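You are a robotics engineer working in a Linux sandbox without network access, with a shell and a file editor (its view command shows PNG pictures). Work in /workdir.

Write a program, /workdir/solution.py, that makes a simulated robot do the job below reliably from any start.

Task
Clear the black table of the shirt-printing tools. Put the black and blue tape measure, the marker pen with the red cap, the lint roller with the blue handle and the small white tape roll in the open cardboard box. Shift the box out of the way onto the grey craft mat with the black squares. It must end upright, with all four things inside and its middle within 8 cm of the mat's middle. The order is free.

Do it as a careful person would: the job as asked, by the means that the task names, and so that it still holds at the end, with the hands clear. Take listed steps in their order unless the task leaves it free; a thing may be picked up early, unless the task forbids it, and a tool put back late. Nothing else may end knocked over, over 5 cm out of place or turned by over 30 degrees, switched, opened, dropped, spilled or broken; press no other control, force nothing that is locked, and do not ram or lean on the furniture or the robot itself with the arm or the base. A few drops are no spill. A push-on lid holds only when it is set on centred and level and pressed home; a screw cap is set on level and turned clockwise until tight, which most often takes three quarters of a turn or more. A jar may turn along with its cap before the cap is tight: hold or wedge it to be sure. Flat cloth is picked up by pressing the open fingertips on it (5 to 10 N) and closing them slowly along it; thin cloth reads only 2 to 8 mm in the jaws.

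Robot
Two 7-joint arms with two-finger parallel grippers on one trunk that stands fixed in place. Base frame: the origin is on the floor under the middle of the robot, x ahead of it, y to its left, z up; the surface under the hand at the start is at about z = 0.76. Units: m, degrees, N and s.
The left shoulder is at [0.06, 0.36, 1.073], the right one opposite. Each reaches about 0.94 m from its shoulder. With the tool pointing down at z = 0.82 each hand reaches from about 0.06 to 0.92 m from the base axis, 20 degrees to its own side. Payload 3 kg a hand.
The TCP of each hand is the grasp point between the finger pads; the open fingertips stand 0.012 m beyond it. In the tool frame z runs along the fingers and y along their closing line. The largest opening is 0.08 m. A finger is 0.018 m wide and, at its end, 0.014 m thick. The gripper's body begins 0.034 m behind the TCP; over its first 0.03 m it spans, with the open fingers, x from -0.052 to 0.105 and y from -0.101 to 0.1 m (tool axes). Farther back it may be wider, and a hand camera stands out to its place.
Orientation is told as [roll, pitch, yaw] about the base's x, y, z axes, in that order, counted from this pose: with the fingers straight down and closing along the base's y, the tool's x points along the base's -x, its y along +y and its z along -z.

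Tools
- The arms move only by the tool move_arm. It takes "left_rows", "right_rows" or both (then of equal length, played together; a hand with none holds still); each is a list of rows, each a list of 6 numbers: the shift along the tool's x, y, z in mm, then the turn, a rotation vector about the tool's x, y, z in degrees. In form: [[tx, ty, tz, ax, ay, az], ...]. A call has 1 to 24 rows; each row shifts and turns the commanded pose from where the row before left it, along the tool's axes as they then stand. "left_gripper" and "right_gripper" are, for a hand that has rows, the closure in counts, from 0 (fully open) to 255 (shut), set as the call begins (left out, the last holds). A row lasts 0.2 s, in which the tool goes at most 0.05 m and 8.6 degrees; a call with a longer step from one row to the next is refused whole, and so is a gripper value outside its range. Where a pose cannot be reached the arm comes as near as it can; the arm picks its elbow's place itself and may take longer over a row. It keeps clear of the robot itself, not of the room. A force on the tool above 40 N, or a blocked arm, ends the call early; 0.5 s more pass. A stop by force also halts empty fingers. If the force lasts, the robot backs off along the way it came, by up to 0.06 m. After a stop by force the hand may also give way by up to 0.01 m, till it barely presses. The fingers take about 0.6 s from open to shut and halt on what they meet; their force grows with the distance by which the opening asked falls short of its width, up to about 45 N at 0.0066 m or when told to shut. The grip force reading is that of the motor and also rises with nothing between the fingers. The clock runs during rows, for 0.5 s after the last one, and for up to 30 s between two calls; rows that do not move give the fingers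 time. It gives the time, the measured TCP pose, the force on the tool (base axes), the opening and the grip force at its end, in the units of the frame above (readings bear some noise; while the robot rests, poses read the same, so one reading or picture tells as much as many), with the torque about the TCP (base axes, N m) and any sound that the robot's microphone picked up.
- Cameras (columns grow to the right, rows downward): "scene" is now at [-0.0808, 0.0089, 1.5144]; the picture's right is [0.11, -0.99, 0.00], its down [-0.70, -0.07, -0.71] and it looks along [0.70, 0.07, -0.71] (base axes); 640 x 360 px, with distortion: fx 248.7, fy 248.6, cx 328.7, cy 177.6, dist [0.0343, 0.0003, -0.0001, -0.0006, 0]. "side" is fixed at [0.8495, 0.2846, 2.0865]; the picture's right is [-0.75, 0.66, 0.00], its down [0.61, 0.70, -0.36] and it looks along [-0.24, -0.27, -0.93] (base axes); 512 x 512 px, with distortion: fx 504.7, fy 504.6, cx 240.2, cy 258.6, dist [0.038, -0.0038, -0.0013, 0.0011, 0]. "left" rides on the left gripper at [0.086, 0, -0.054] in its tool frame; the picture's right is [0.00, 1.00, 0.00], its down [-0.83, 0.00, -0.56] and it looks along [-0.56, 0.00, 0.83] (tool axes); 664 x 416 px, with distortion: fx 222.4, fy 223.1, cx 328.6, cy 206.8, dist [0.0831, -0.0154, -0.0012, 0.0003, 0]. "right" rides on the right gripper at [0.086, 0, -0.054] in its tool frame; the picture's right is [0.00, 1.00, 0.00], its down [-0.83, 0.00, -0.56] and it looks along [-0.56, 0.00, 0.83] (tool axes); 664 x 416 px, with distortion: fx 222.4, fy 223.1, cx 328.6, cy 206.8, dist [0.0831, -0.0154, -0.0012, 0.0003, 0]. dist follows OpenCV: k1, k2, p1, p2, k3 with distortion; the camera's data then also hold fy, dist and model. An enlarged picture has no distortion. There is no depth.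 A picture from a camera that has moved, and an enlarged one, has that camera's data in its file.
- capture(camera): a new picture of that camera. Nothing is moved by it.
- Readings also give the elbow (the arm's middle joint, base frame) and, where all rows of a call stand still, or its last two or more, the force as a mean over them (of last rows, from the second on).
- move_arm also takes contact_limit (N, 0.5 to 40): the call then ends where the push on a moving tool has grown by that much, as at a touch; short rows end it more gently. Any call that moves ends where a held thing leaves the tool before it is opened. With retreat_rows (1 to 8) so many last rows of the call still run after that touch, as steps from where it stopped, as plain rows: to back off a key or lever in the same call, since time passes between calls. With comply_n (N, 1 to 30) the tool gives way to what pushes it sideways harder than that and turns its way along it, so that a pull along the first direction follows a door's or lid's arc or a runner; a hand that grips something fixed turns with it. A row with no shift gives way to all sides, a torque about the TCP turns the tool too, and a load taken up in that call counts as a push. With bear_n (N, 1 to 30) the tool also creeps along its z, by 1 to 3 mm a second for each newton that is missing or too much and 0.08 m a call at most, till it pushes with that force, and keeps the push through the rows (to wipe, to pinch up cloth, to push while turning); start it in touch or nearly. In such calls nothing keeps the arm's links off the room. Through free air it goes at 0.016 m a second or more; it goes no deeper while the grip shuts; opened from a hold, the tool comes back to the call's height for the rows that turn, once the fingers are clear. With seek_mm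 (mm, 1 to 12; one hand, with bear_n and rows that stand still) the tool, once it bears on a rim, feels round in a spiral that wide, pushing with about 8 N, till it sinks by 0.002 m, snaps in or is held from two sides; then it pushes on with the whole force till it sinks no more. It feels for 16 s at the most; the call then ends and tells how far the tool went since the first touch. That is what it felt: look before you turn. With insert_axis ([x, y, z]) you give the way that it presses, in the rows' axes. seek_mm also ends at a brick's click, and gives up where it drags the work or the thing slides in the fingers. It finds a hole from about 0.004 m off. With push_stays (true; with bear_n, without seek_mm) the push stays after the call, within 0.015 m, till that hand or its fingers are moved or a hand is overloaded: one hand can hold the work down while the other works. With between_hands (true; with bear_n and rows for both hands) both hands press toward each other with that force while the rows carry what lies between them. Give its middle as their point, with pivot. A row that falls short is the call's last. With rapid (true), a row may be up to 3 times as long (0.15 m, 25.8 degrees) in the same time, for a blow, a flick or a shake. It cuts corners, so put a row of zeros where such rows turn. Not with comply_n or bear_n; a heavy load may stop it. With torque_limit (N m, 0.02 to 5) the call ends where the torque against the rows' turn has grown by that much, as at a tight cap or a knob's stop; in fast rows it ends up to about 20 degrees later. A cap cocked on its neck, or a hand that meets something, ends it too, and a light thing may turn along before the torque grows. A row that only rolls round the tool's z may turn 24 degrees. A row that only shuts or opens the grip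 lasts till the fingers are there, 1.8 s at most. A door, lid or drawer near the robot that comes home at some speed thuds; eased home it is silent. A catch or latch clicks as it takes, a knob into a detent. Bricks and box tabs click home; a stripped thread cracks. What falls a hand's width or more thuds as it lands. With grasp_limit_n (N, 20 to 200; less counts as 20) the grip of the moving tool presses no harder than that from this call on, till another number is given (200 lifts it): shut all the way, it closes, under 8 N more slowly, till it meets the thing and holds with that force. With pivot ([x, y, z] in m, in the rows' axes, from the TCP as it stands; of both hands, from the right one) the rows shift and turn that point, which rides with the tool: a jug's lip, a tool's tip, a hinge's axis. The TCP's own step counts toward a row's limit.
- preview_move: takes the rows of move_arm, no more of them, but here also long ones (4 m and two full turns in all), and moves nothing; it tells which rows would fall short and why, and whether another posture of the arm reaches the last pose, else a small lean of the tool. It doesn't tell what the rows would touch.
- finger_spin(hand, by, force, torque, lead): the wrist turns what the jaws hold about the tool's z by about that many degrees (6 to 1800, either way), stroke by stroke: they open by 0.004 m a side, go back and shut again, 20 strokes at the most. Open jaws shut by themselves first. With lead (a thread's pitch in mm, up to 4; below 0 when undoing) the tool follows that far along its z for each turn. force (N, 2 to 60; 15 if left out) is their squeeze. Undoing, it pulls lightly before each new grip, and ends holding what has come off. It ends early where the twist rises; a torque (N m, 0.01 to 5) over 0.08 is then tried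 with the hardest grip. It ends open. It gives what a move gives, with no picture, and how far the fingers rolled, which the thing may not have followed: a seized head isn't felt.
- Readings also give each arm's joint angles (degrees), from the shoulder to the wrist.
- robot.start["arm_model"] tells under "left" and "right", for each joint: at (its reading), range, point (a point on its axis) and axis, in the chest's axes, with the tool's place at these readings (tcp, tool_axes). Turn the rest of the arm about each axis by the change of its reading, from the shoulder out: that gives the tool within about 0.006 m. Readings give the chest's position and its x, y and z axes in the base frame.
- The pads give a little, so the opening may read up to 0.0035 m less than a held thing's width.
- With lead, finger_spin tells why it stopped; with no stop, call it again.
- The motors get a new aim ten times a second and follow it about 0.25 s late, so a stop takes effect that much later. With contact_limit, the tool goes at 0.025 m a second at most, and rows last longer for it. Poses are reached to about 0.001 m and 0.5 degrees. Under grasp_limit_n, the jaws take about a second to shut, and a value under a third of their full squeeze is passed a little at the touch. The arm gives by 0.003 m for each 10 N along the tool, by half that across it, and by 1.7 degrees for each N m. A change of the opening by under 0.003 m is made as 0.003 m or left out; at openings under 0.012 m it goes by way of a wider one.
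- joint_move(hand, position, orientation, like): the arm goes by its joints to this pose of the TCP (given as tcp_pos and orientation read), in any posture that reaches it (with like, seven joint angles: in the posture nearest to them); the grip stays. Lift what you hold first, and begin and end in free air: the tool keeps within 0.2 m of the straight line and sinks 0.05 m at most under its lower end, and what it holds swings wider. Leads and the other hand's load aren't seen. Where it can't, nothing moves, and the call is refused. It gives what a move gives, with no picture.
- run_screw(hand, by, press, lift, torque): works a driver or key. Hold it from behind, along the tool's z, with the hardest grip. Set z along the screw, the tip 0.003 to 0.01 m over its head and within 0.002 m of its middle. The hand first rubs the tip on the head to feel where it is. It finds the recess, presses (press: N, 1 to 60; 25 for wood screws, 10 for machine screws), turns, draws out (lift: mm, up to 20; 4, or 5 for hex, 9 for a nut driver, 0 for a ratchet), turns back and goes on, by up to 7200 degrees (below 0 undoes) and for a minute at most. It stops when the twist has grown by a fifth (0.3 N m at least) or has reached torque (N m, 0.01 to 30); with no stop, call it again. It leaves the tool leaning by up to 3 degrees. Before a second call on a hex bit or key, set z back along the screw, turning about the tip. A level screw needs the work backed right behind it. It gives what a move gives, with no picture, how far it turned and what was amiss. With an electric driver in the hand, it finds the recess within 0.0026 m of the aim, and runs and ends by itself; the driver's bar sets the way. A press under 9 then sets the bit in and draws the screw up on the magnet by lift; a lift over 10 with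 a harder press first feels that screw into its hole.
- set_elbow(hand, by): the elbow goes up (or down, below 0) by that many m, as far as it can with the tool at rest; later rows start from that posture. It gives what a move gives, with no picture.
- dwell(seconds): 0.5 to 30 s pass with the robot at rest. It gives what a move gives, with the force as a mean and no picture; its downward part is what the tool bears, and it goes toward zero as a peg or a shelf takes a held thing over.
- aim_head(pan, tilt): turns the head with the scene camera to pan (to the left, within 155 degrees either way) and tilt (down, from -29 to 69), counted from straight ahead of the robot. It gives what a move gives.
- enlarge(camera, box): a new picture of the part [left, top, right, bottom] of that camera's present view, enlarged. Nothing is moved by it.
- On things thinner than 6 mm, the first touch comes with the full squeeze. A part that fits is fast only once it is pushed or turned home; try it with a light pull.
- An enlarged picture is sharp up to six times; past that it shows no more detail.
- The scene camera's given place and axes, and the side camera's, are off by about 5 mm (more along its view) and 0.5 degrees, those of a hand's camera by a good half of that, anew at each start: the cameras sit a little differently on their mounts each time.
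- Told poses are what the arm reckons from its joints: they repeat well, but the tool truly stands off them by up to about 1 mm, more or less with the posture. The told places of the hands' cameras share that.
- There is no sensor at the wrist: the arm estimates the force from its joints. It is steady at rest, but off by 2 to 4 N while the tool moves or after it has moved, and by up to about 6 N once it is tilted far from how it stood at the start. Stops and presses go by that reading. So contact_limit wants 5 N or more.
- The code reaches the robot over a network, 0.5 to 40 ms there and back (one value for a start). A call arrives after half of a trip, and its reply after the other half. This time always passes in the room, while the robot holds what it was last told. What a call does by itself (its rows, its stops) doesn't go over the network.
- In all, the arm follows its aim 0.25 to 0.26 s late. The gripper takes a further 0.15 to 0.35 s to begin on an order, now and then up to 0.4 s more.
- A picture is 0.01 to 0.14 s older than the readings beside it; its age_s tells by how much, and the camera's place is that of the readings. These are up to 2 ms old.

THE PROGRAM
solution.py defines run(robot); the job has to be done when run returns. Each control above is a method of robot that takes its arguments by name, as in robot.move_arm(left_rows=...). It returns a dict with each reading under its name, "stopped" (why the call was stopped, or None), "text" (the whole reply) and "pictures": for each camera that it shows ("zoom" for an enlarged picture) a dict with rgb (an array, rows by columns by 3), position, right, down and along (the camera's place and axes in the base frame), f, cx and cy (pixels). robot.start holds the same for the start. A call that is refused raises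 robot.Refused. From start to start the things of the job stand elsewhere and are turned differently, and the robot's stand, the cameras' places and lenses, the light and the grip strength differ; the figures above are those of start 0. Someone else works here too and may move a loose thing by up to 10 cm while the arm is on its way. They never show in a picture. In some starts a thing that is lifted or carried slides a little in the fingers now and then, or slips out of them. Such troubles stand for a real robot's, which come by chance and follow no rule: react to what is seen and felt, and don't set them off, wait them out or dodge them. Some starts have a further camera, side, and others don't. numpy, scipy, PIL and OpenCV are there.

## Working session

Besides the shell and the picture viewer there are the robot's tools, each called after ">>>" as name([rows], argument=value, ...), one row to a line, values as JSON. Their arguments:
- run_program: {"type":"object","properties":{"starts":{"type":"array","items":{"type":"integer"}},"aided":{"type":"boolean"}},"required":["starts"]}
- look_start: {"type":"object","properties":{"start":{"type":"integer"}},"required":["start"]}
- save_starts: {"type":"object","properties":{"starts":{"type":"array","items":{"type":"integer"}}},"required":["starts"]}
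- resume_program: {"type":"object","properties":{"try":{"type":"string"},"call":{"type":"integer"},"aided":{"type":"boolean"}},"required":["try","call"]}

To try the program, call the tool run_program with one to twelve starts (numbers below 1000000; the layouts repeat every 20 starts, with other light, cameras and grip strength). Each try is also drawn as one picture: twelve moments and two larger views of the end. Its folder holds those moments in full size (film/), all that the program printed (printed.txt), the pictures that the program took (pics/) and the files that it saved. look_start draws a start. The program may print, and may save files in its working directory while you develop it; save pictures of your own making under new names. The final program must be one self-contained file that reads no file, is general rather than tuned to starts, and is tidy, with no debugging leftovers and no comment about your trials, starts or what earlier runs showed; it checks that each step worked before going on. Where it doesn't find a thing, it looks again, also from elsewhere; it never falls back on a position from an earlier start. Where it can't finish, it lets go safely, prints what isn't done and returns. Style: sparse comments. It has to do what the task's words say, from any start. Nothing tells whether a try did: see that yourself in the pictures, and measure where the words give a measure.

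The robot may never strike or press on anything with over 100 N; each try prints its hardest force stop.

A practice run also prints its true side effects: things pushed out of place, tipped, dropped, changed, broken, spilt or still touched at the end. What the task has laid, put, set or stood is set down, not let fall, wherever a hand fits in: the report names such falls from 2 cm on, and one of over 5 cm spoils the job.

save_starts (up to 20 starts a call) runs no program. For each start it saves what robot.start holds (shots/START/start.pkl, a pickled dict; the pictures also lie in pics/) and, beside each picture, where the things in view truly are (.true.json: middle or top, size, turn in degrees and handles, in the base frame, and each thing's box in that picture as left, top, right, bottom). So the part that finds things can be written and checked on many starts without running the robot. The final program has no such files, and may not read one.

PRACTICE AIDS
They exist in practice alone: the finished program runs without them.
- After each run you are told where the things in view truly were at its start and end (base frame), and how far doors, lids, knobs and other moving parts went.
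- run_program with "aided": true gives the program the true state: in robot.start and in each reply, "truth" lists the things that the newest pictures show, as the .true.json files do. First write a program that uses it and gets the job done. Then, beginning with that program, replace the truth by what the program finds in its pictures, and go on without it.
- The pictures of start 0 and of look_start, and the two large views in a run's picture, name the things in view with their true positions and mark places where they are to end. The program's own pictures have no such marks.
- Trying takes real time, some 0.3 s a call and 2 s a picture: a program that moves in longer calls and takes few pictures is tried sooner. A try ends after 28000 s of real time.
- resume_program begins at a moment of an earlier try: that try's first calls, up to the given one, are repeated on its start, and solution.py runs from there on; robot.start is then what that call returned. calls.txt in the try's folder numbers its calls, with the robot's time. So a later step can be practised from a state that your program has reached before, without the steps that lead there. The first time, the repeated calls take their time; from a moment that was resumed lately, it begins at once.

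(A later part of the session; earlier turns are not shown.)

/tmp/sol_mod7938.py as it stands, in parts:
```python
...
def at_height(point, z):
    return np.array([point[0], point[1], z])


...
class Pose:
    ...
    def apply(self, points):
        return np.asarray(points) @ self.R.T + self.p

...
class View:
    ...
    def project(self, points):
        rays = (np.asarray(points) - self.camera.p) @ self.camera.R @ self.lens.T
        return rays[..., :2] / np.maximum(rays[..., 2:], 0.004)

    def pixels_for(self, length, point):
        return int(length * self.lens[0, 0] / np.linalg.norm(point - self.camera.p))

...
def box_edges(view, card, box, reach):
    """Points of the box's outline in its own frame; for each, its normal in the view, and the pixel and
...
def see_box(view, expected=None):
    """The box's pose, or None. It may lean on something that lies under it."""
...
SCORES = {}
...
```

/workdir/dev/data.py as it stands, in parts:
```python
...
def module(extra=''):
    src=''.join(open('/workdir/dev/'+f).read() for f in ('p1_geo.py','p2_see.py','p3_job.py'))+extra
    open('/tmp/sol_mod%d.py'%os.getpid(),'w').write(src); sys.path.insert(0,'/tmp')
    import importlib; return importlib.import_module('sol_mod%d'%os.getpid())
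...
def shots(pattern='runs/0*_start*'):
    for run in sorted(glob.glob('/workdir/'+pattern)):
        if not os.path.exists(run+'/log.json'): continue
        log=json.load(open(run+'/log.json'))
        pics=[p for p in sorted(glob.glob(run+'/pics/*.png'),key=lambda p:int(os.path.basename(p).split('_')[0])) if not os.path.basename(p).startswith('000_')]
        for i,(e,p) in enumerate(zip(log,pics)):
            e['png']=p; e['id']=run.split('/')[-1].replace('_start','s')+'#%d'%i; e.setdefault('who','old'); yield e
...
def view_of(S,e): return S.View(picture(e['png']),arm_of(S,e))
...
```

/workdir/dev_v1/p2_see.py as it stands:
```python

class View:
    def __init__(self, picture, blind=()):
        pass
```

>>> run_program(starts=[78,79,80,81,82,83,84,85,86,87,88,89], aided=true)

```text
start 78: the program ran to its end; ended at 349 s after 175 calls; force stops 0; side effects: none; picture: runs/023_start78/film.png
truly, at the start (base frame, m): tape measure middle [0.399, -0.191, 0.793], turned -63.0 degrees; open cardboard box middle [0.496, 0.009, 0.85], turned -89.0 degrees; marker pen middle [0.362, 0.042, 0.769], turned -12.0 degrees; lint roller middle [0.267, -0.05, 0.786], turned -90.0 degrees; white tape roll middle [0.411, 0.319, 0.769], turned -130.0 degrees; craft mat middle [0.89, 0.04, 0.761], turned -90.0 degrees; wave transfer middle [0.565, 0.245, 0.76], its own corners [[0.52, 0.299, 0.76], [0.511, 0.199, 0.76], [0.61, 0.191, 0.76], [0.619, 0.29, 0.76]], 100% lying open; flower transfer middle [0.57, 0.37, 0.76], its own corners [[0.515, 0.414, 0.76], [0.526, 0.315, 0.76], [0.625, 0.325, 0.76], [0.615, 0.425, 0.76]], 100% lying open
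truly, at the end (base frame, m): tape measure middle [0.843, 0.032, 0.801], turned -1.0 degrees; open cardboard box middle [0.877, 0.045, 0.842], turned -90.0 degrees; marker pen middle [0.903, -0.026, 0.776], turned -179.0 degrees; lint roller middle [0.879, 0.084, 0.794], turned -46.0 degrees; white tape roll middle [0.941, 0.136, 0.777], turned -107.0 degrees; craft mat middle [0.89, 0.04, 0.761], turned -90.0 degrees; blank fabric patch middle [0.4, 0.47, 0.761], its own corners [[0.357, 0.512, 0.761], [0.363, 0.422, 0.761], [0.443, 0.428, 0.761], [0.437, 0.518, 0.761]], 100% lying open; flower transfer middle [0.57, 0.37, 0.76], its own corners [[0.515, 0.414, 0.76], [0.526, 0.315, 0.76], [0.625, 0.325, 0.76], [0.615, 0.425, 0.76]], 100% lying open
truly, parts that move: sticky roll turns from 0 (shut) to 360 (open) degrees: 0 at the start, -0.8 to 0 on the way, -0.8 at the end
look 0 find_mat<<module> BOX 0.32 [-47.2  52.8]
look 31 take_box<bring_box BOX 0.88 [ 14.1 -13.5]

start 79: the program ran to its end; ended at 776 s after 360 calls; force stops 0; side effects: lint roller on the floor; picture: runs/023_start79/film.png
truly, at the start (base frame, m): tape measure middle [0.389, -0.185, 0.793], turned -167.0 degrees; open cardboard box middle [0.537, 0.158, 0.84], turned -90.0 degrees; marker pen middle [0.36, 0.372, 0.769], turned -58.0 degrees; lint roller middle [0.318, 0.1, 0.786], turned -90.0 degrees; white tape roll middle [0.338, 0.553, 0.769], turned 158.0 degrees; craft mat middle [0.94, 0.19, 0.761], turned -90.0 degrees
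truly, at the end (base frame, m): tape measure middle [0.893, 0.181, 0.801], turned 0.0 degrees; open cardboard box middle [0.924, 0.196, 0.842], turned -90.0 degrees; marker pen middle [0.948, 0.127, 0.776], turned 1.0 degrees; lint roller middle [0.73, 0.562, 0.026], turned -55.0 degrees; white tape roll middle [0.979, 0.288, 0.777], turned 151.0 degrees; craft mat middle [0.941, 0.19, 0.761], turned -90.0 degrees; blank fabric patch middle [0.45, 0.62, 0.761], its own corners [[0.407, 0.662, 0.761], [0.413, 0.572, 0.761], [0.493, 0.578, 0.761], [0.487, 0.668, 0.761]], 100% lying open
truly, parts that move: sticky roll turns from 0 (shut) to 360 (open) degrees: 0 at the start, 0 to 0.5 on the way, 0.4 at the end; heat press handle turns from 0 (shut) to 76 (open) degrees: -0 at the start, -0 to -0 on the way, -0 at the end
look 8 WRONG tape m 0.73* d370
140.9 swing<stow marker pen [0.587  0.1896 1.0446] 0.0 the held thing left the tool 
237.6 pick<load_next lint roller [0.3175 0.0922 1.011 ] 0.0 the held thing left the tool 
look 28 WRONG white  0.79* d540
Not done: the lint roller is not in the box

start 80: the program ran to its end; ended at 360 s after 184 calls; force stops 0; side effects: none; picture: runs/023_start80/film.png
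truly, at the start (base frame, m): tape measure middle [0.348, -0.264, 0.793], turned 29.0 degrees; open cardboard box middle [0.49, 0.06, 0.849], turned -92.0 degrees; marker pen middle [0.358, 0.167, 0.768], turned -167.0 degrees; lint roller middle [0.268, 0.0, 0.786], turned -90.0 degrees; white tape roll middle [0.415, 0.264, 0.769], turned 135.0 degrees; craft mat middle [0.89, 0.09, 0.761], turned -90.0 degrees
truly, at the end (base frame, m): tape measure middle [0.842, 0.074, 0.801], turned -180.0 degrees; open cardboard box middle [0.892, 0.088, 0.842], turned -90.0 degrees; marker pen middle [0.915, 0.013, 0.776], turned -179.0 degrees; lint roller middle [0.889, 0.121, 0.794], turned -46.0 degrees; white tape roll middle [0.952, 0.179, 0.777], turned 126.0 degrees; craft mat middle [0.89, 0.09, 0.761], turned -90.0 degrees; blank fabric patch middle [0.4, 0.52, 0.761], its own corners [[0.357, 0.562, 0.761], [0.363, 0.472, 0.761], [0.443, 0.478, 0.761], [0.437, 0.568, 0.761]], 100% lying open; flower transfer middle [0.57, 0.42, 0.76], its own corners [[0.515, 0.464, 0.76], [0.526, 0.365, 0.76], [0.625, 0.375, 0.76], [0.615, 0.475, 0.76]], 100% lying open
truly, parts that move: sticky roll turns from 0 (shut) to 360 (open) degrees: 0 at the start, -0.6 to 0 on the way, -0.6 at the end
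look 4 take_box<bring_box BOX 0.63 [2.6 1.3]

start 81: the program ran to its end; ended at 319 s after 161 calls; force stops 0; side effects: none; picture: runs/023_start81/film.png
truly, at the start (base frame, m): tape measure middle [0.375, -0.245, 0.793], turned 14.0 degrees; open cardboard box middle [0.546, 0.16, 0.85], turned -88.0 degrees; marker pen middle [0.342, 0.496, 0.769], turned 148.0 degrees; lint roller middle [0.318, 0.1, 0.786], turned -90.0 degrees; white tape roll middle [0.445, 0.178, 0.769], turned 31.0 degrees; craft mat middle [0.94, 0.19, 0.761], turned -90.0 degrees; sticky roll middle [0.318, 0.046, 0.786], turned to 0.0 degrees (shut 0.0, open 360.0)
truly, at the end (base frame, m): tape measure middle [0.888, 0.18, 0.801], turned 0.0 degrees; open cardboard box middle [0.925, 0.195, 0.842], turned -90.0 degrees; marker pen middle [0.948, 0.125, 0.776], turned 179.0 degrees; lint roller middle [0.925, 0.234, 0.794], turned -46.0 degrees; white tape roll middle [0.984, 0.286, 0.777], turned 22.0 degrees; craft mat middle [0.94, 0.19, 0.761], turned -90.0 degrees; blank fabric patch middle [0.45, 0.62, 0.761], its own corners [[0.407, 0.662, 0.761], [0.413, 0.572, 0.761], [0.493, 0.578, 0.761], [0.487, 0.668, 0.761]], 100% lying open
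truly, parts that move: sticky roll turns from 0 (shut) to 360 (open) degrees: 0 at the start, -0.3 to 0 on the way, -0.3 at the end

start 82: the program ran to its end; ended at 362 s after 184 calls; force stops 0; side effects: none; picture: runs/023_start82/film.png
truly, at the start (base frame, m): tape measure middle [0.308, -0.414, 0.793], turned 176.0 degrees; open cardboard box middle [0.487, 0.008, 0.84], turned -90.0 degrees; marker pen middle [0.305, 0.142, 0.769], turned 87.0 degrees; lint roller middle [0.267, -0.05, 0.786], turned -90.0 degrees; white tape roll middle [0.268, 0.325, 0.769], turned 62.0 degrees; craft mat middle [0.89, 0.04, 0.761], turned -90.0 degrees
truly, at the end (base frame, m): tape measure middle [0.834, 0.035, 0.801], turned 179.0 degrees; open cardboard box middle [0.878, 0.049, 0.842], turned -90.0 degrees; marker pen middle [0.903, -0.023, 0.776], turned 180.0 degrees; lint roller middle [0.875, 0.085, 0.794], turned -47.0 degrees; white tape roll middle [0.936, 0.142, 0.777], turned 73.0 degrees; craft mat middle [0.89, 0.04, 0.761], turned -90.0 degrees; blank fabric patch middle [0.4, 0.47, 0.761], its own corners [[0.357, 0.512, 0.761], [0.363, 0.422, 0.761], [0.443, 0.428, 0.761], [0.437, 0.518, 0.761]], 100% lying open; flower transfer middle [0.57, 0.37, 0.76], its own corners [[0.515, 0.414, 0.76], [0.526, 0.315, 0.76], [0.625, 0.325, 0.76], [0.615, 0.425, 0.76]], 100% lying open
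truly, parts that move: sticky roll turns from 0 (shut) to 360 (open) degrees: 0 at the start, -0.8 to 0 on the way, -0.8 at the end
342.2 swing<look_over None [0.7857 0.0532 1.036 ] 0.08  ['left hand out of reach, approached as far as the arm can: row 5 (row 5: the arm is stretched; short by 0.008 m and 7.0 degrees)']

start 83: the program ran to its end; ended at 546 s after 273 calls; force stops 0; side effects: none; picture: runs/023_start83/film.png
truly, at the start (base frame, m): tape measure middle [0.389, -0.259, 0.793], turned -19.0 degrees; open cardboard box middle [0.487, 0.108, 0.84], turned -90.0 degrees; marker pen middle [0.341, 0.153, 0.769], turned -63.0 degrees; lint roller middle [0.268, 0.05, 0.786], turned -90.0 degrees; white tape roll middle [0.382, 0.324, 0.769], turned 66.0 degrees; craft mat middle [0.89, 0.14, 0.761], turned -90.0 degrees
truly, at the end (base frame, m): tape measure middle [0.845, 0.119, 0.801], turned 180.0 degrees; open cardboard box middle [0.886, 0.135, 0.842], turned -90.0 degrees; marker pen middle [0.893, 0.177, 0.776], turned -150.0 degrees; lint roller middle [0.882, 0.169, 0.812], turned -46.0 degrees; white tape roll middle [0.915, 0.135, 0.777], turned 82.0 degrees; craft mat middle [0.89, 0.14, 0.761], turned -90.0 degrees; blank fabric patch middle [0.4, 0.57, 0.761], its own corners [[0.357, 0.612, 0.761], [0.363, 0.522, 0.761], [0.443, 0.528, 0.761], [0.437, 0.618, 0.761]], 100% lying open; flower transfer middle [0.57, 0.47, 0.76], its own corners [[0.515, 0.514, 0.76], [0.526, 0.415, 0.76], [0.625, 0.425, 0.76], [0.615, 0.525, 0.76]], 100% lying open; wave transfer middle [0.565, 0.345, 0.76], its own corners [[0.52, 0.399, 0.76], [0.511, 0.299, 0.76], [0.611, 0.291, 0.76], [0.619, 0.39, 0.76]], 100%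 lying open
truly, parts that move: sticky roll turns from 0 (shut) to 360 (open) degrees: 0 at the start, -0.6 to 3.1 on the way, 3 at the end
look 4 take_box<bring_box BOX 0.98 [-13.1  23.9]
113.8 lower_into_box<set_down white tape roll [0.6365 0.0198 0.8702] 0.0 the held thing left the tool 
138.5 pick<load_next marker pen [0.3502 0.1391 0.9823] 0.0 the held thing left the tool 
look 24 stow<load_next BOX 0.57 [ 1.  -2.7]
look 26 stow<load_next BOX 0.58 [ 0.2 -2.1]
227.8 swing<park lint roller [0.4459 0.3695 1.1229] 0.0 the held thing left the tool 
look 32 stow<load_next BOX 0.57 [ 4.4 -3.5]
look 34 stow<load_next BOX 0.62 [-0.  -1.4]
look 36 stow<load_next BOX 0.58 [ 3.8 -3.6]
look 38 stow<load_next BOX 0.6 [ 6.3 -3.6]
336.7 swing<park lint roller [0.359  0.4198 1.14  ] 0.0 the held thing left the tool

start 84: the program ran to its end; ended at 325 s after 162 calls; force stops 0; side effects: none; picture: runs/023_start84/film.png
truly, at the start (base frame, m): tape measure middle [0.392, -0.193, 0.793], turned 16.0 degrees; open cardboard box middle [0.487, 0.008, 0.84], turned -90.0 degrees; marker pen middle [0.356, 0.187, 0.769], turned -40.0 degrees; lint roller middle [0.267, -0.05, 0.786], turned -90.0 degrees; white tape roll middle [0.446, 0.298, 0.769], turned -152.0 degrees; craft mat middle [0.89, 0.04, 0.761], turned -90.0 degrees; wave transfer middle [0.565, 0.245, 0.76], its own corners [[0.52, 0.299, 0.76], [0.511, 0.199, 0.76], [0.61, 0.191, 0.76], [0.619, 0.29, 0.76]], 100% lying open
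truly, at the end (base frame, m): tape measure middle [0.827, 0.033, 0.801], turned -180.0 degrees; open cardboard box middle [0.878, 0.048, 0.842], turned -90.0 degrees; marker pen middle [0.9, -0.022, 0.776], turned 1.0 degrees; lint roller middle [0.873, 0.088, 0.794], turned -46.0 degrees; white tape roll middle [0.935, 0.143, 0.777], turned -155.0 degrees; craft mat middle [0.89, 0.04, 0.761], turned -90.0 degrees; blank fabric patch middle [0.4, 0.47, 0.761], its own corners [[0.357, 0.512, 0.761], [0.363, 0.422, 0.761], [0.443, 0.428, 0.761], [0.437, 0.518, 0.761]], 100% lying open; flower transfer middle [0.57, 0.37, 0.76], its own corners [[0.515, 0.414, 0.76], [0.526, 0.315, 0.76], [0.625, 0.325, 0.76], [0.615, 0.425, 0.76]], 100% lying open
truly, parts that move: sticky roll turns from 0 (shut) to 360 (open) degrees: 0 at the start, -0.3 to 0 on the way, -0.3 at the end

start 85: the program ran to its end; ended at 380 s after 193 calls; force stops 0; side effects: none; picture: runs/023_start85/film.png
truly, at the start (base frame, m): tape measure middle [0.491, -0.034, 0.793], turned -145.0 degrees; open cardboard box middle [0.537, 0.158, 0.84], turned -90.0 degrees; marker pen middle [0.349, 0.398, 0.769], turned 1.0 degrees; lint roller middle [0.318, 0.1, 0.786], turned -90.0 degrees; white tape roll middle [0.322, 0.464, 0.769], turned -112.0 degrees; craft mat middle [0.94, 0.19, 0.761], turned -90.0 degrees
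truly, at the end (base frame, m): tape measure middle [0.898, 0.18, 0.801], turned 0.0 degrees; open cardboard box middle [0.924, 0.197, 0.842], turned -90.0 degrees; marker pen middle [0.944, 0.124, 0.776], turned 0.0 degrees; lint roller middle [0.925, 0.24, 0.794], turned -44.0 degrees; white tape roll middle [0.953, 0.29, 0.777], turned 10.0 degrees; craft mat middle [0.94, 0.19, 0.761], turned -90.0 degrees; blank fabric patch middle [0.45, 0.62, 0.761], its own corners [[0.407, 0.662, 0.761], [0.413, 0.572, 0.761], [0.493, 0.578, 0.761], [0.487, 0.668, 0.761]], 100% lying open
truly, parts that move: sticky roll turns from 0 (shut) to 360 (open) degrees: 0 at the start, -11.2 to 0 on the way, -10.9 at the end
look 0 find_mat<<module> BOX 0.69 [61.2 -1.1]

start 86: the program ran to its end; ended at 326 s after 164 calls; force stops 0; side effects: none; picture: runs/023_start86/film.png
truly, at the start (base frame, m): tape measure middle [0.467, -0.299, 0.793], turned -134.0 degrees; open cardboard box middle [0.544, 0.112, 0.849], turned -89.0 degrees; marker pen middle [0.402, 0.115, 0.769], turned 30.0 degrees; lint roller middle [0.318, 0.05, 0.786], turned -90.0 degrees; white tape roll middle [0.384, 0.423, 0.769], turned -29.0 degrees; craft mat middle [0.94, 0.14, 0.761], turned -90.0 degrees
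truly, at the end (base frame, m): tape measure middle [0.875, 0.135, 0.801], turned -1.0 degrees; open cardboard box middle [0.913, 0.15, 0.842], turned -90.0 degrees; marker pen middle [0.935, 0.083, 0.777], turned 2.0 degrees; lint roller middle [0.911, 0.189, 0.794], turned -46.0 degrees; white tape roll middle [0.971, 0.242, 0.777], turned -30.0 degrees; craft mat middle [0.94, 0.14, 0.761], turned -90.0 degrees; blank fabric patch middle [0.45, 0.57, 0.761], its own corners [[0.407, 0.612, 0.761], [0.413, 0.522, 0.761], [0.493, 0.528, 0.761], [0.487, 0.618, 0.761]], 100% lying open
truly, parts that move: sticky roll turns from 0 (shut) to 360 (open) degrees: 0 at the start, -0.8 to 0 on the way, -0.8 at the end; heat press handle turns from 0 (shut) to 76 (open) degrees: -0 at the start, -0 to -0 on the way, -0 at the end

start 87: the program ran to its end; ended at 453 s after 233 calls; force stops 0; side effects: none; picture: runs/023_start87/film.png
truly, at the start (base frame, m): tape measure middle [0.381, -0.191, 0.793], turned -35.0 degrees; open cardboard box middle [0.537, 0.108, 0.84], turned -90.0 degrees; marker pen middle [0.416, 0.236, 0.769], turned 82.0 degrees; lint roller middle [0.318, 0.05, 0.786], turned -90.0 degrees; white tape roll middle [0.315, 0.229, 0.769], turned -4.0 degrees; craft mat middle [0.94, 0.14, 0.761], turned -90.0 degrees; wave transfer middle [0.615, 0.345, 0.76], its own corners [[0.57, 0.399, 0.76], [0.561, 0.299, 0.76], [0.661, 0.291, 0.76], [0.669, 0.39, 0.76]], 100% lying open
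truly, at the end (base frame, m): tape measure middle [0.871, 0.137, 0.801], turned -180.0 degrees; open cardboard box middle [0.916, 0.15, 0.842], turned -90.0 degrees; marker pen middle [0.941, 0.078, 0.776], turned 180.0 degrees; lint roller middle [0.913, 0.187, 0.794], turned -46.0 degrees; white tape roll middle [0.977, 0.244, 0.777], turned -4.0 degrees; craft mat middle [0.94, 0.14, 0.761], turned -90.0 degrees; blank fabric patch middle [0.45, 0.57, 0.761], its own corners [[0.407, 0.612, 0.761], [0.413, 0.522, 0.761], [0.493, 0.528, 0.761], [0.487, 0.618, 0.761]], 100% lying open
truly, parts that move: sticky roll turns from 0 (shut) to 360 (open) degrees: 0 at the start, -0.2 to 0 on the way, -0.2 at the end
look 0 find_mat<<module> BOX 0.48 [67.4 -0.9]
257.2 pick<load_next tape measure [ 0.3723 -0.1851  0.8834] 0.0 the held thing left the tool 
278.7 swing<stow tape measure [ 0.4279 -0.1489  1.0223] 0.0 the held thing left the tool 
look 31 stow<load_next BOX 0.16 [-91.2 -70.1]
look 39 look_over<find_box BOX 0.62 [-33.8   0.4]
look 40 look_over<find_box BOX 0.0 [-696.4  223.4]
look 41 look_over<find_box BOX 0.0 [-763.3 -111.9]
look 42 look_over<find_box BOX 0.05 [-560.3  -55.2]
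look 43 look_over<find_box BOX 0.0 [-779.5 -722.8]
look 44 look_over<find_box BOX 0.09 [-651.8 -452.3]
look 45 look_over<find_box BOX 0.17 [-632.6  444.6]
look 46 look_over<find_box BOX 0.0 [-772.4  484.6]
look 47 look_over<find_box BOX 0.0 [-741.2 -658.5]
look 48 look_over<find_box BOX 0.47 [-29.3   0.9]
look 49 look_over<find_box BOX 0.0 [-444.3 -580. ]
Not done: the box is not on the mat; the box was not found

start 88: the program ran to its end; ended at 385 s after 200 calls; force stops 0; side effects: none; picture: runs/023_start88/film.png
truly, at the start (base frame, m): tape measure middle [0.32, -0.139, 0.793], turned -53.0 degrees; open cardboard box middle [0.537, 0.158, 0.84], turned -90.0 degrees; marker pen middle [0.381, 0.28, 0.769], turned 100.0 degrees; lint roller middle [0.318, 0.1, 0.786], turned -90.0 degrees; white tape roll middle [0.353, 0.402, 0.769], turned 97.0 degrees; craft mat middle [0.94, 0.19, 0.761], turned -90.0 degrees
truly, at the end (base frame, m): tape measure middle [0.877, 0.182, 0.801], turned -180.0 degrees; open cardboard box middle [0.925, 0.194, 0.842], turned -90.0 degrees; marker pen middle [0.946, 0.121, 0.776], turned 179.0 degrees; lint roller middle [0.92, 0.232, 0.794], turned -46.0 degrees; white tape roll middle [0.982, 0.288, 0.777], turned 99.0 degrees; craft mat middle [0.94, 0.19, 0.761], turned -90.0 degrees; blank fabric patch middle [0.45, 0.62, 0.761], its own corners [[0.407, 0.662, 0.761], [0.413, 0.572, 0.761], [0.493, 0.578, 0.761], [0.487, 0.668, 0.761]], 100% lying open
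truly, parts that move: sticky roll turns from 0 (shut) to 360 (open) degrees: 0 at the start, -0.2 to 0 on the way, -0.2 at the end

start 89: the program ran to its end; ended at 329 s after 163 calls; force stops 0; side effects: none; picture: runs/023_start89/film.png
truly, at the start (base frame, m): tape measure middle [0.395, -0.151, 0.793], turned -177.0 degrees; open cardboard box middle [0.535, 0.16, 0.849], turned -91.0 degrees; marker pen middle [0.439, 0.281, 0.77], turned 19.0 degrees; lint roller middle [0.318, 0.1, 0.786], turned -90.0 degrees; white tape roll middle [0.345, 0.53, 0.769], turned -119.0 degrees; craft mat middle [0.94, 0.19, 0.761], turned -90.0 degrees; sticky roll middle [0.318, 0.046, 0.786], turned to 0.0 degrees (shut 0.0, open 360.0)
truly, at the end (base frame, m): tape measure middle [0.884, 0.179, 0.801], turned 0.0 degrees; open cardboard box middle [0.925, 0.194, 0.842], turned -90.0 degrees; marker pen middle [0.947, 0.121, 0.776], turned 2.0 degrees; lint roller middle [0.923, 0.233, 0.794], turned -46.0 degrees; white tape roll middle [0.988, 0.284, 0.777], turned -132.0 degrees; craft mat middle [0.94, 0.19, 0.761], turned -90.0 degrees; blank fabric patch middle [0.45, 0.62, 0.761], its own corners [[0.407, 0.662, 0.761], [0.413, 0.572, 0.761], [0.493, 0.578, 0.761], [0.487, 0.668, 0.761]], 100% lying open
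truly, parts that move: sticky roll turns from 0 (shut) to 360 (open) degrees: 0 at the start, -0.3 to 0 on the way, -0.3 at the end
```

```bash
cd /workdir; cat dev/brief.sh; bash dev/brief.sh 023_start79 205 300 | cut -c1-220; python3 - <<'E'
import json
L=json.load(open('/workdir/runs/023_start79/log.json'))
for i,l in enumerate(L[:40]):
    t=l['truth'].get('lint roller'); b=l['truth'].get('open cardboard box')
    if i>20: print(i,l['who'],t and (t['centre'],t['yaw']),b and b['centre'])
E
```

```text
#!/bin/bash
# compact log: looks, grips, stops
grep -v "^[0-9.]* \(sweep\|set_down\|swing<park\)" runs/$1/moves.txt | sed -e 's/F=\[[^]]*\] //' -e 's/q=\[[^]]*\] //' -e "s/{[^}]*}//" -e 's/stopped in row [0-9]* ([a-z]* hand)//' | awk -v a=${2:-0} -v b=${3:-9999} '/^[0-9]/{t=$1} t>=a&&t<=b' | cut -c1-135
206.9 grip<sweep left 1  [ 6.892e-01 -5.000e-04  8.065e-01] [0.2, -0.1, 0.3] w=0.0  
211.8 grip<sweep left 1  [ 0.6891 -0.0345  0.7836] [0.2, -0.1, 0.3] w=0.0697  
217.6 swing<stow left 2  [ 0.6932 -0.0174  1.0704] [0.0, 0.2, 0.2] w=0.0798  
   look #20 stow<load_next
      box 0.99 [-0.3 -0.5] yaw 0.4 tilt 0.0 true (-90.0, 1)
      white  0.96* d2 | marker 0.87* d3 | lint r 0.35 d760 | tape m 0.38 d256
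223.8 swing<pick left 13  [0.3979 0.0909 1.0104] [-0.2, -0.2, -90.5] w=0.0798  
   look #21 sight_grasp<pick
      white  0.00 d-1 | marker 0.00 d-1 | lint r 1.05* d4 | tape m 1.00* d2
225.9 swing<pick left 3  [0.3167 0.0923 1.0101] [-0.1, -0.3, -90.4] w=0.0798  
227.7 pick<load_next left 6  [0.3168 0.0915 0.8566] [-0.3, -0.2, -90.4] w=0.0798  
   look #22 sight_grasp<pick
      white  0.00 d-1 | marker 0.00 d-1 | lint r 1.06* d4 | tape m 0.00 d-1
230.0 pick<load_next left 1  [0.3181 0.092  0.8566] [-0.3, -0.2, -90.4] w=0.0798  
233.5 pick<load_next left 15  [0.318  0.0916 0.786 ] [-0.3, -0.2, -90.4] w=0.0798  
235.3 grip<pick left 1  [0.3179 0.0917 0.786 ] [-0.3, -0.2, -90.4] w=0.0507  
237.6 pick<load_next left 9  [0.3175 0.0922 1.011 ] [-0.1, -0.4, -90.4] w=0.0 : the held thing left the tool; the commanded pose is now
239.7 swing<stow left 2  [0.3169 0.0927 1.0698] [0.0, -0.2, -90.4] w=0.0795  
   look #23 stow<load_next
      box 1.00 [ 1.7 -3.5] yaw 0.4 tilt 0.0 true (-90.0, 1)
      white  0.28 d438 | marker 0.00 d-1 | lint r 0.00 d-1 | tape m 1.00* d3
243.6 swing<look_over left 13  [ 0.5265 -0.0218  1.0861] [0.0, 25.1, -0.1] w=0.0795  
   look #24 look_over<search
      white  1.01* d1 | marker 0.90* d3 | lint r 0.00 d-1 | tape m 1.00* d2
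250.1 swing<look_over left 24  [ 0.598  -0.0213  1.097 ] [0.0, 14.6, -173.0] w=0.0795  
251.0 swing<look_over left 1  [ 0.6009 -0.0214  1.0972] [0.1, 14.1, 180.0] w=0.0795  
   look #25 look_over<search
      white  0.99* d1 | marker 0.97* d4 | lint r 0.25 d636 | tape m 0.74* d4
   posture left True [-2, 17, 43, 100, -24, 58, -130] -> [36, 13, 1, 101, -10, 55, -138] load None
256.9 swing<look_over left 6  [0.6002 0.1983 1.0963] [0.0, 14.1, 179.9] w=0.0795  
   look #26 look_over<search
      white  0.46 d420 | marker 0.98* d5 | lint r 0.21 d757 | tape m 1.03* d4
269.5 swing<look_over right 24  [ 0.5931 -0.2518  1.0979] [0.2, 13.7, 173.0] w=0.0801  
270.2 swing<look_over right 1  [ 0.6016 -0.2411  1.0963] [0.0, 14.2, -179.8] w=0.0801  
   look #27 look_over<search
      white  0.96* d3 | marker 0.00 d-1 | lint r 0.38 d872 | tape m 0.88* d9
   posture right True [53, -8, -39, 126, -12, 47, -159] -> [18, -7, -4, 127, -5, 46, -164] load None
285.8 swing<look_over left 24  [0.7447 0.0077 1.0986] [0.2, 13.2, -172.8] w=0.0795  
286.6 swing<look_over left 1  [ 0.7516 -0.0218  1.0963] [0.0, 14.1, -180.0] w=0.0795  
   look #28 look_over<search
      white  0.79* d540 | marker 0.70 d5 | lint r 0.34 d933 | tape m 0.99* d2
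289.8 swing<look_over left 4  [0.6517 0.059  1.097 ] [0.1, 14.3, -179.8] w=0.0795  
   look #29 look_over<search
      white  0.94* d1 | marker 0.96* d4 | lint r 0.00 d-1 | tape m 0.27 d615
293.4 swing<look_over left 5  [ 0.5513 -0.1019  1.0976] [0.0, 14.2, -179.8] w=0.0795  
   look #30 look_over<search
      white  1.00* d1 | marker 0.94* d4 | lint r 0.26 d569 | tape m 0.93* d4
21 sight_grasp<pick ([0.318, 0.1, 0.786], -90.0) [0.667, -0.02, 0.841]
22 sight_grasp<pick ([0.318, 0.1, 0.786], -90.0) [0.667, -0.02, 0.841]
23 stow<load_next ([0.247, 0.224, 0.026], -61.0) [0.667, -0.02, 0.841]
24 look_over<search ([0.676, 0.524, 0.026], -55.0) [0.667, -0.02, 0.841]
25 look_over<search ([0.73, 0.562, 0.026], -55.0) [0.667, -0.02, 0.841]
26 look_over<search ([0.73, 0.562, 0.026], -55.0) [0.667, -0.02, 0.841]
27 look_over<search ([0.73, 0.562, 0.026], -55.0) [0.667, -0.02, 0.841]
28 look_over<search ([0.73, 0.562, 0.026], -55.0) [0.667, -0.02, 0.841]
29 look_over<search ([0.73, 0.562, 0.026], -55.0) [0.667, -0.02, 0.841]
30 look_over<search ([0.73, 0.562, 0.026], -55.0) [0.667, -0.02, 0.841]
31 look_over<search ([0.73, 0.562, 0.026], -55.0) [0.667, -0.02, 0.841]
32 look_over<search ([0.73, 0.562, 0.026], -55.0) [0.667, -0.02, 0.841]
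33 look_over<search ([0.73, 0.562, 0.026], -55.0) [0.667, -0.02, 0.841]
34 look_over<search ([0.73, 0.562, 0.026], -55.0) [0.667, -0.02, 0.841]
35 look_over<search ([0.73, 0.562, 0.026], -55.0) [0.667, -0.02, 0.841]
36 look_over<search ([0.73, 0.562, 0.026], -55.0) [0.667, -0.02, 0.841]
37 look_over<search ([0.73, 0.562, 0.026], -55.0) [0.667, -0.02, 0.841]
38 look_over<search ([0.73, 0.562, 0.026], -55.0) [0.667, -0.02, 0.841]
39 adjust_camera<pick ([0.73, 0.562, 0.026], -55.0) [0.667, -0.02, 0.841]
```

View /workdir/runs/023_start79/film.png

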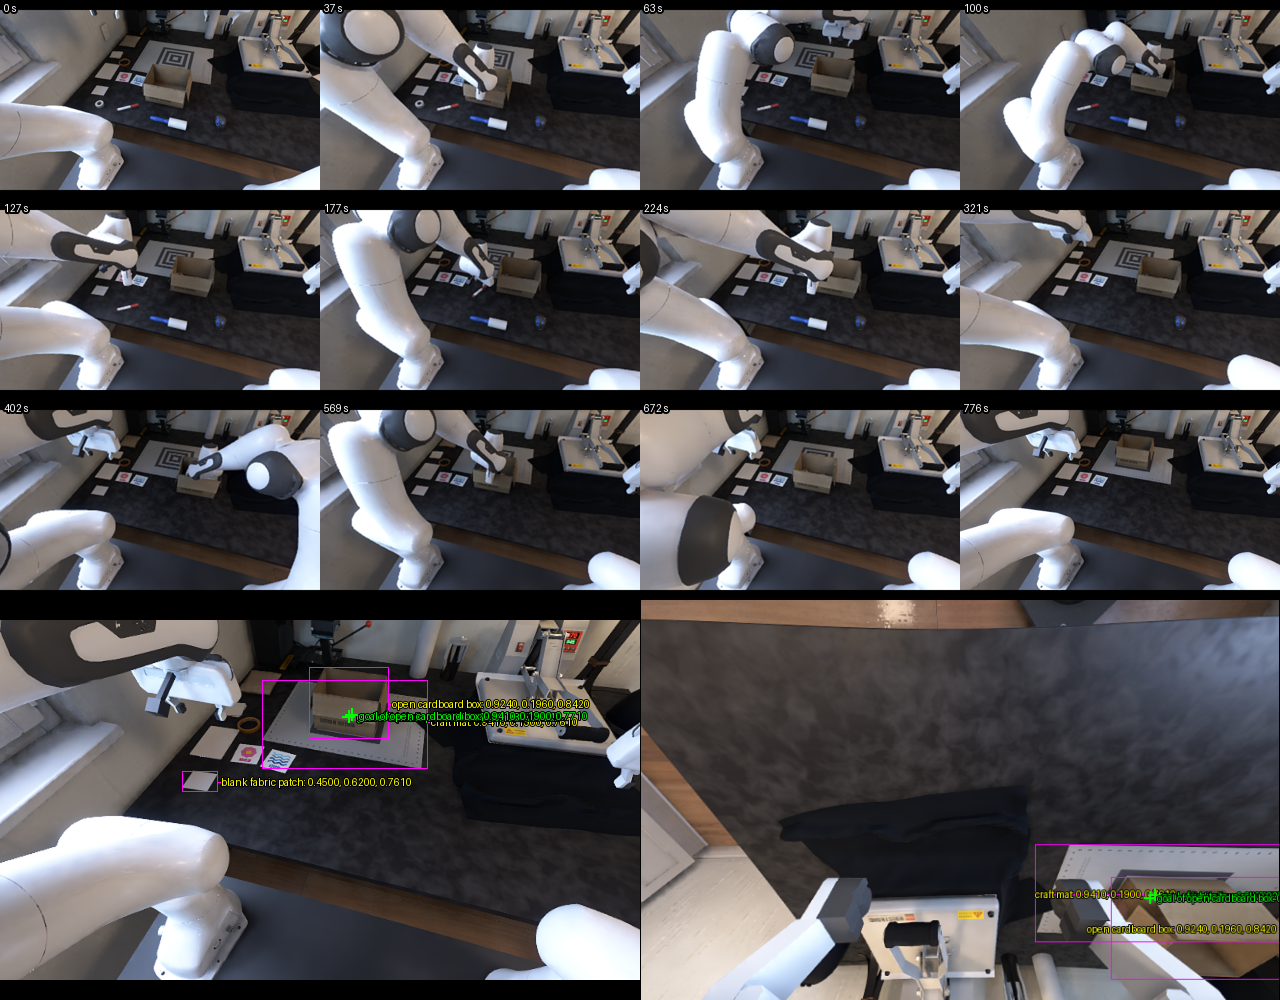

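```bash
cd /workdir; cat dev/t_slips.py; python3 dev/t_slips.py 2>&1 | cut -c1-200 | tail -70
```

```text
import glob,re,json,numpy as np
for run in sorted(glob.glob('/workdir/runs/01[0-9]_*')):
    try: lines=open(run+'/moves.txt').read().split('\n'); L=json.load(open(run+'/log.json'))
    except: continue
    tg=None; name=None
    for i,l in enumerate(lines):
        m=re.match(r'\s+look #(\d+)',l)
        if m: k=int(m.group(1))
        m=re.match(r'([\d.]+) (\S+) (\w+) \d+ (\{.*?\}) \[(.*?)\] .*w=([\d.]+)',l)
        if not m: continue
        t=float(m.group(1)); p=np.array(m.group(5).split(),float)
        if m.group(2).startswith('grip<pick'): tg=t; pg=p; kk=k
        if 'held thing left' in l and tg:
            T=L[kk]['truth']; n=min((n for n in T if n in('tape measure','marker pen','lint roller','white tape roll')),key=lambda n:np.linalg.norm(np.array(T[n]['centre'])[:2]-pg[:2]))
            after=next((e['truth'][n] for e in L[k+1:] if n in e['truth']),None)
            print(run[-11:],n[:10],'dt %.1f'%(t-tg),p.round(2),'->',after and (after['centre'],after['tilt'],'off %.0f'%(1000*np.linalg.norm(np.array(after['centre'])[:2]-p[:2]))))
/011_start1 tape measu dt 1.5 [ 0.36 -0.25  0.92] -> ([0.345, -0.246, 0.793], 1, 'off 20')
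011_start11 marker pen dt 9.8 [0.65 0.04 0.96] -> ([0.64, 0.039, 0.777], 1, 'off 10')
/011_start6 white tape dt 1.5 [0.38 0.42 0.88] -> ([0.381, 0.447, 0.769], 0, 'off 24')
/011_start6 white tape dt 1.5 [0.38 0.45 0.9 ] -> ([0.363, 0.431, 0.769], 0, 'off 23')
/011_start6 white tape dt 1.7 [0.37 0.42 0.91] -> ([0.374, 0.424, 0.769], 0, 'off 1')
/011_start6 marker pen dt 1.7 [0.4  0.11 0.91] -> ([0.4, 0.102, 0.768], 36, 'off 8')
014_start23 white tape dt 6.3 [0.63 0.05 0.99] -> ([0.637, 0.045, 0.777], 1, 'off 5')
014_start23 tape measu dt 1.1 [ 0.38 -0.26  0.9 ] -> ([0.386, -0.262, 0.793], 1, 'off 9')
014_start26 marker pen dt 1.6 [0.41 0.12 0.9 ] -> ([0.44, 0.052, 0.768], 54, 'off 71')
014_start26 lint rolle dt 1.4 [0.32 0.04 0.88] -> ([0.317, 0.053, 0.786], 6, 'off 13')
014_start26 tape measu dt 1.2 [ 0.46 -0.3   0.89] -> ([0.465, -0.298, 0.793], 1, 'off 4')
014_start26 tape measu dt 1.4 [ 0.46 -0.3   0.93] -> ([0.453, -0.298, 0.793], 1, 'off 8')
014_start28 lint rolle dt 1.4 [0.32 0.09 0.89] -> ([0.318, 0.106, 0.786], 6, 'off 14')
014_start28 lint rolle dt 1.5 [0.32 0.1  0.91] -> ([0.32, 0.136, 0.786], 6, 'off 36')
014_start28 lint rolle dt 4.4 [0.55 0.05 1.05] -> ([0.473, 0.067, 0.786], 47, 'off 81')
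014_start28 tape measu dt 1.4 [ 0.31 -0.13  0.92] -> ([0.315, -0.114, 0.793], 1, 'off 14')
014_start29 white tape dt 4.1 [0.48 0.47 1.03] -> ([0.445, 0.494, 0.769], 0, 'off 39')
014_start30 marker pen dt 8.1 [0.7  0.03 1.07] -> ([0.703, -0.002, 0.777], 162, 'off 36')
014_start30 tape measu dt 1.8 [ 0.37 -0.38  0.94] -> ([0.375, -0.405, 0.793], 1, 'off 21')
014_start30 tape measu dt 1.3 [ 0.38 -0.42  0.9 ] -> ([0.374, -0.422, 0.793], 1, 'off 7')
014_start31 marker pen dt 7.7 [0.65 0.05 0.99] -> ([0.633, 0.05, 0.777], 1, 'off 18')
014_start31 tape measu dt 1.5 [ 0.36 -0.32  0.91] -> ([0.324, -0.34, 0.776], 90, 'off 38')
014_start31 tape measu dt 1.7 [ 0.35 -0.29  0.9 ] -> ([0.354, -0.303, 0.776], 90, 'off 13')
014_start31 tape measu dt 2.5 [ 0.38 -0.26  0.99] -> ([0.413, -0.257, 0.776], 90, 'off 37')
014_start33 tape measu dt 1.4 [ 0.33 -0.2   0.9 ] -> ([0.325, -0.209, 0.793], 1, 'off 12')
014_start33 tape measu dt 1.5 [ 0.33 -0.2   0.92] -> ([0.324, -0.216, 0.793], 1, 'off 12')
015_start20 marker pen dt 2.6 [0.35 0.17 1.01] -> ([0.294, 0.157, 0.768], 36, 'off 59')
015_start20 white tape dt 3.9 [0.6  0.43 1.01] -> ([0.633, 0.17, 0.785], 90, 'off 265')
017_start40 marker pen dt 1.8 [0.38 0.17 0.94] -> ([0.361, 0.168, 0.768], 36, 'off 18')
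017_start46 white tape dt 4.1 [0.53 0.33 1.03] -> ([0.517, 0.342, 0.769], 180, 'off 13')
017_start46 marker pen dt 1.4 [0.4  0.11 0.88] -> ([0.394, 0.114, 0.769], 0, 'off 2')
017_start46 lint rolle dt 4.6 [ 0.48 -0.    1.04] -> ([0.523, 0.109, 0.786], 96, 'off 120')
017_start46 lint rolle dt 1.3 [0.52 0.1  0.89] -> ([0.519, 0.118, 0.786], 84, 'off 15')
017_start46 lint rolle dt 3.7 [0.57 0.08 1.02] -> ([0.56, 0.097, 0.786], 84, 'off 20')
017_start47 white tape dt 14.4 [0.71 0.04 0.84] -> ([0.707, 0.043, 0.777], 1, 'off 2')
017_start47 lint rolle dt 4.2 [0.52 0.   1.04] -> ([0.493, 0.033, 0.786], 51, 'off 46')
018_start52 lint rolle dt 3.5 [0.34 0.01 1.02] -> ([0.311, 0.096, 0.786], 17, 'off 93')
018_start55 white tape dt 2.4 [0.43 0.53 1.  ] -> ([0.43, 0.529, 0.769], 0, 'off 1')
018_start55 white tape dt 7.8 [0.7  0.01 1.06] -> ([0.695, 0.015, 0.777], 1, 'off 4')
018_start55 marker pen dt 2.0 [0.42 0.32 0.94] -> ([0.402, 0.342, 0.769], 18, 'off 24')
018_start55 tape measu dt 3.5 [ 0.45 -0.24  1.02] -> ([0.419, -0.304, 0.793], 1, 'off 69')
018_start60 lint rolle dt 1.5 [ 0.27 -0.01  0.91] -> ([0.284, 0.018, 0.786], 28, 'off 35')
018_start60 lint rolle dt 1.5 [0.28 0.01 0.89] -> ([0.285, 0.031, 0.786], 28, 'off 24')
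018_start60 tape measu dt 1.2 [ 0.35 -0.26  0.88] -> ([0.349, -0.263, 0.793], 1, 'off 4')
018_start63 white tape dt 4.2 [0.52 0.21 1.04] -> ([0.506, 0.253, 0.769], 0, 'off 43')
018_start63 white tape dt 4.6 [0.64 0.03 1.07] -> ([0.625, 0.071, 0.776], 1, 'off 44')
018_start63 tape measu dt 1.3 [ 0.38 -0.25  0.9 ] -> ([0.383, -0.26, 0.793], 1, 'off 6')
018_start63 tape measu dt 1.8 [ 0.38 -0.25  0.96] -> ([0.387, -0.204, 0.776], 90, 'off 52')
```

```bash
cd /workdir; cat dev/t_box.py | head -50; cat > dev/v_box.py <<'E'
import sys; sys.path.insert(0,'/workdir/dev')
from data import *
S=module(); out=[]
for e in shots('runs/0*'):
    if e['id'] not in sys.argv[1:]: continue
    v=view_of(S,e); exp=None
    if e['who'].startswith(('stow','take_box','adjust')): exp=S.Pose(e['box'][0],np.array(e['box'][1]))
    S.see_box(v,exp); card,P=S.SCORES['card']; print(e['id'],S.SCORES['tilted'])
    im=np.uint8(np.clip(v.rgb[:,:,::-1],0,255)).copy(); im[~v.clear]//=2
    b=cv2.cvtColor(np.uint8(np.clip(card[...,0]*120+40,0,255)),cv2.COLOR_GRAY2BGR)
    pts,nrm,aims,steps=S.box_edges(v,card,P,v.pixels_for(0.005,S.at_height(P.p,S.RIM))+2)
    for a,s,p in zip(aims,steps,v.project(P.apply(pts))):
        cv2.circle(b,tuple(np.int32(a)),1,(0,255,0) if s>0.3 else (0,0,255),-1); cv2.circle(im,tuple(np.int32(p)),1,(255,0,255),-1)
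    out.append(cv2.resize(np.hstack([im,b]),None,fx=0.9,fy=0.9))
cv2.imwrite('pics/m.png',np.vstack(out))
E
python3 dev/v_box.py 023s87#39 023s87#31 023s83#24
```

```text
import sys; sys.path.insert(0,'/workdir/dev')
import os; os.environ['OMP_NUM_THREADS']=os.environ['OPENBLAS_NUM_THREADS']='1'
from data import *
import pickle,time,multiprocessing as mp
cv2.setNumThreads(1)
S=module()
def one(e):
    v=view_of(S,e); T=true_box(S,e); prior=None
    if e['box'] and e['who'].split('<')[0] in('take_box','stow'): prior=S.Pose(e['box'][0],np.array(e['box'][1]))
    t=time.time(); P=S.see_box(v,prior); t=time.time()-t
    sc,B=S.SCORES['box']; who=e['who'].replace('<<module>','')
    if who.startswith('stow'): who+=' '+str(e['load'] and e['load'][0])
    return dict(id=e['id'],who=who,score=sc,P=(B.p,B.R),T=T and (T.p,T.R),seen=P is not None,t=t,tilted=S.SCORES['tilted'][1],hand=e['hand'],rpy=e['rpy'])
if __name__=='__main__':
    L=[e for p in sys.argv[1:] for e in shots(p)]
    with mp.Pool(2) as p: R=p.map(one,L,chunksize=4)
    pickle.dump(R,open('/tmp/box.pkl','wb')); np.set_printoptions(precision=2,suppress=True,linewidth=200)
    print('time',np.percentile([r['t'] for r in R],[50,100]))
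    for r in R:
        P=S.Pose(*r['P']); r['d']=999; r['dy']=0; r['dt']=0
        if r['T']:
            T=S.Pose(*r['T']); r['v']=(P.apply([0,0,.08])-T.apply([0,0,.08]))[:2]*1000; r['d']=np.linalg.norm(r['v']); r['dy']=abs(S.wrap(P.yaw-T.yaw,180)); r['dt']=abs(P.tilt-T.tilt)
    for w in dict.fromkeys(r['who'] for r in R):
        G=[r for r in R if r['who']==w]; ok=[r for r in G if r['seen'] and r['d']<15]
        print(w,len(G),'ok',len(ok))
        if ok: print('   score',np.percentile([r['score'] for r in ok],[0,10,50]),'d',np.percentile([r['d'] for r in ok],[50,90,100]),'mean',np.mean([r['v'] for r in ok],0),'yaw',np.percentile([r['dy'] for r in ok],[50,100]),'tilt',np.percentile([r['dt'] for r in ok],[50,90,100]))
        print('   false',[(r['id'],round(r['score'],2),round(r['d'])) for r in G if r['seen'] and r['d']>=15][:8])
        if not w.startswith(('sight','old')): print('   missed',[(r['id'],round(r['score'],2),round(r['d'])) for r in G if not r['seen']][:8])
023s83#24 (np.float64(0.5714285714285714), [np.float64(0.620031106136767), np.float64(0.017217046445326175), np.float64(-1.302466034834936), np.float64(0.0036258338515438274), np.float64(0.0), np.float64(0.0)])
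023s87#31 (np.float64(0.15670553935860057), [np.float64(0.5810542849194156), np.float64(-0.048959503492040424), np.float64(84.42706483472048), np.float64(8.64791001741197e-05), np.float64(0.0), np.float64(0.0)])
023s87#39 (np.float64(0.622093023255814), [np.float64(0.8851842040597925), np.float64(0.1523956375454109), np.float64(0.1170687762184557), np.float64(0.002721678309941963), 0, 0])
```

View /workdir/pics/m.png

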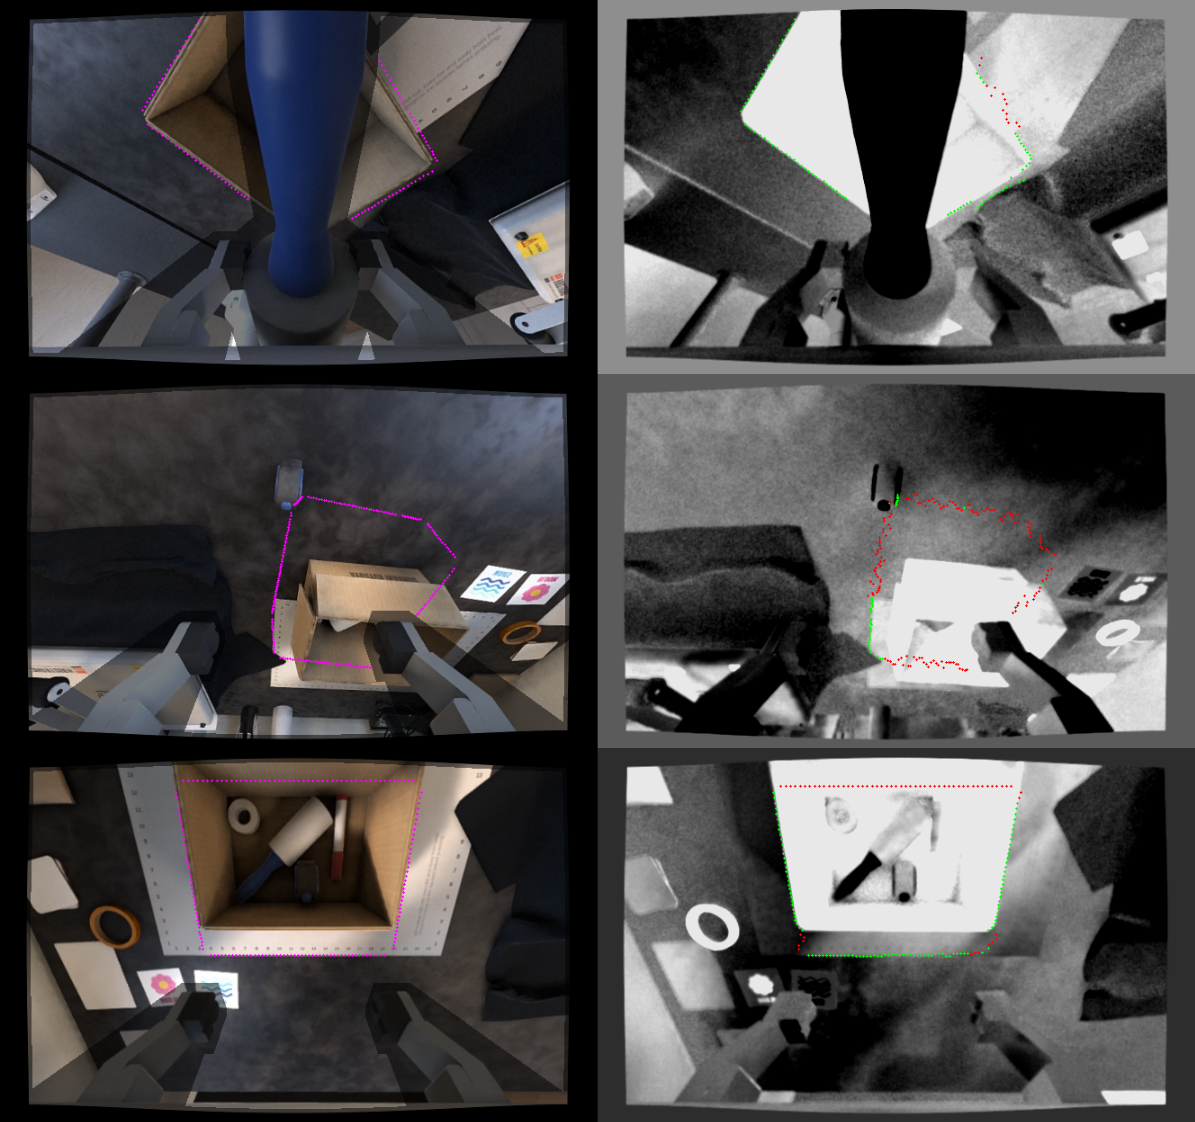

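```bash
cd /workdir; cat > /tmp/c.py <<'E'
import sys; sys.path.insert(0,'/workdir/dev')
from data import *
S=module(); out=[]
for e in shots('runs/023*'):
    if e['id'] not in ('023s87#39','023s87#31','023s83#24','023s80#4','023s78#0','023s85#0'): continue
    v=view_of(S,e); rgb=cv2.GaussianBlur(v.rgb,(3,3),0.6)
    r,g,b=np.moveaxis(np.sqrt(rgb+10),2,0); A=r-b-np.percentile((r-b)[v.clear],25)
    r,g,b=np.moveaxis(np.log(rgb+10),2,0); B=r-b-np.percentile((r-b)[v.clear],25)
    f=lambda x:cv2.applyColorMap(np.uint8(np.clip(x,0,1)*255),cv2.COLORMAP_TURBO)
    out.append(cv2.resize(np.hstack([np.uint8(np.clip(v.rgb[:,:,::-1],0,255)),f(A/4),f(B/0.8)]),None,fx=0.55,fy=0.55))
cv2.imwrite('pics/m.png',np.vstack(out))
E
python3 /tmp/c.py
```

```text
(no output)
```

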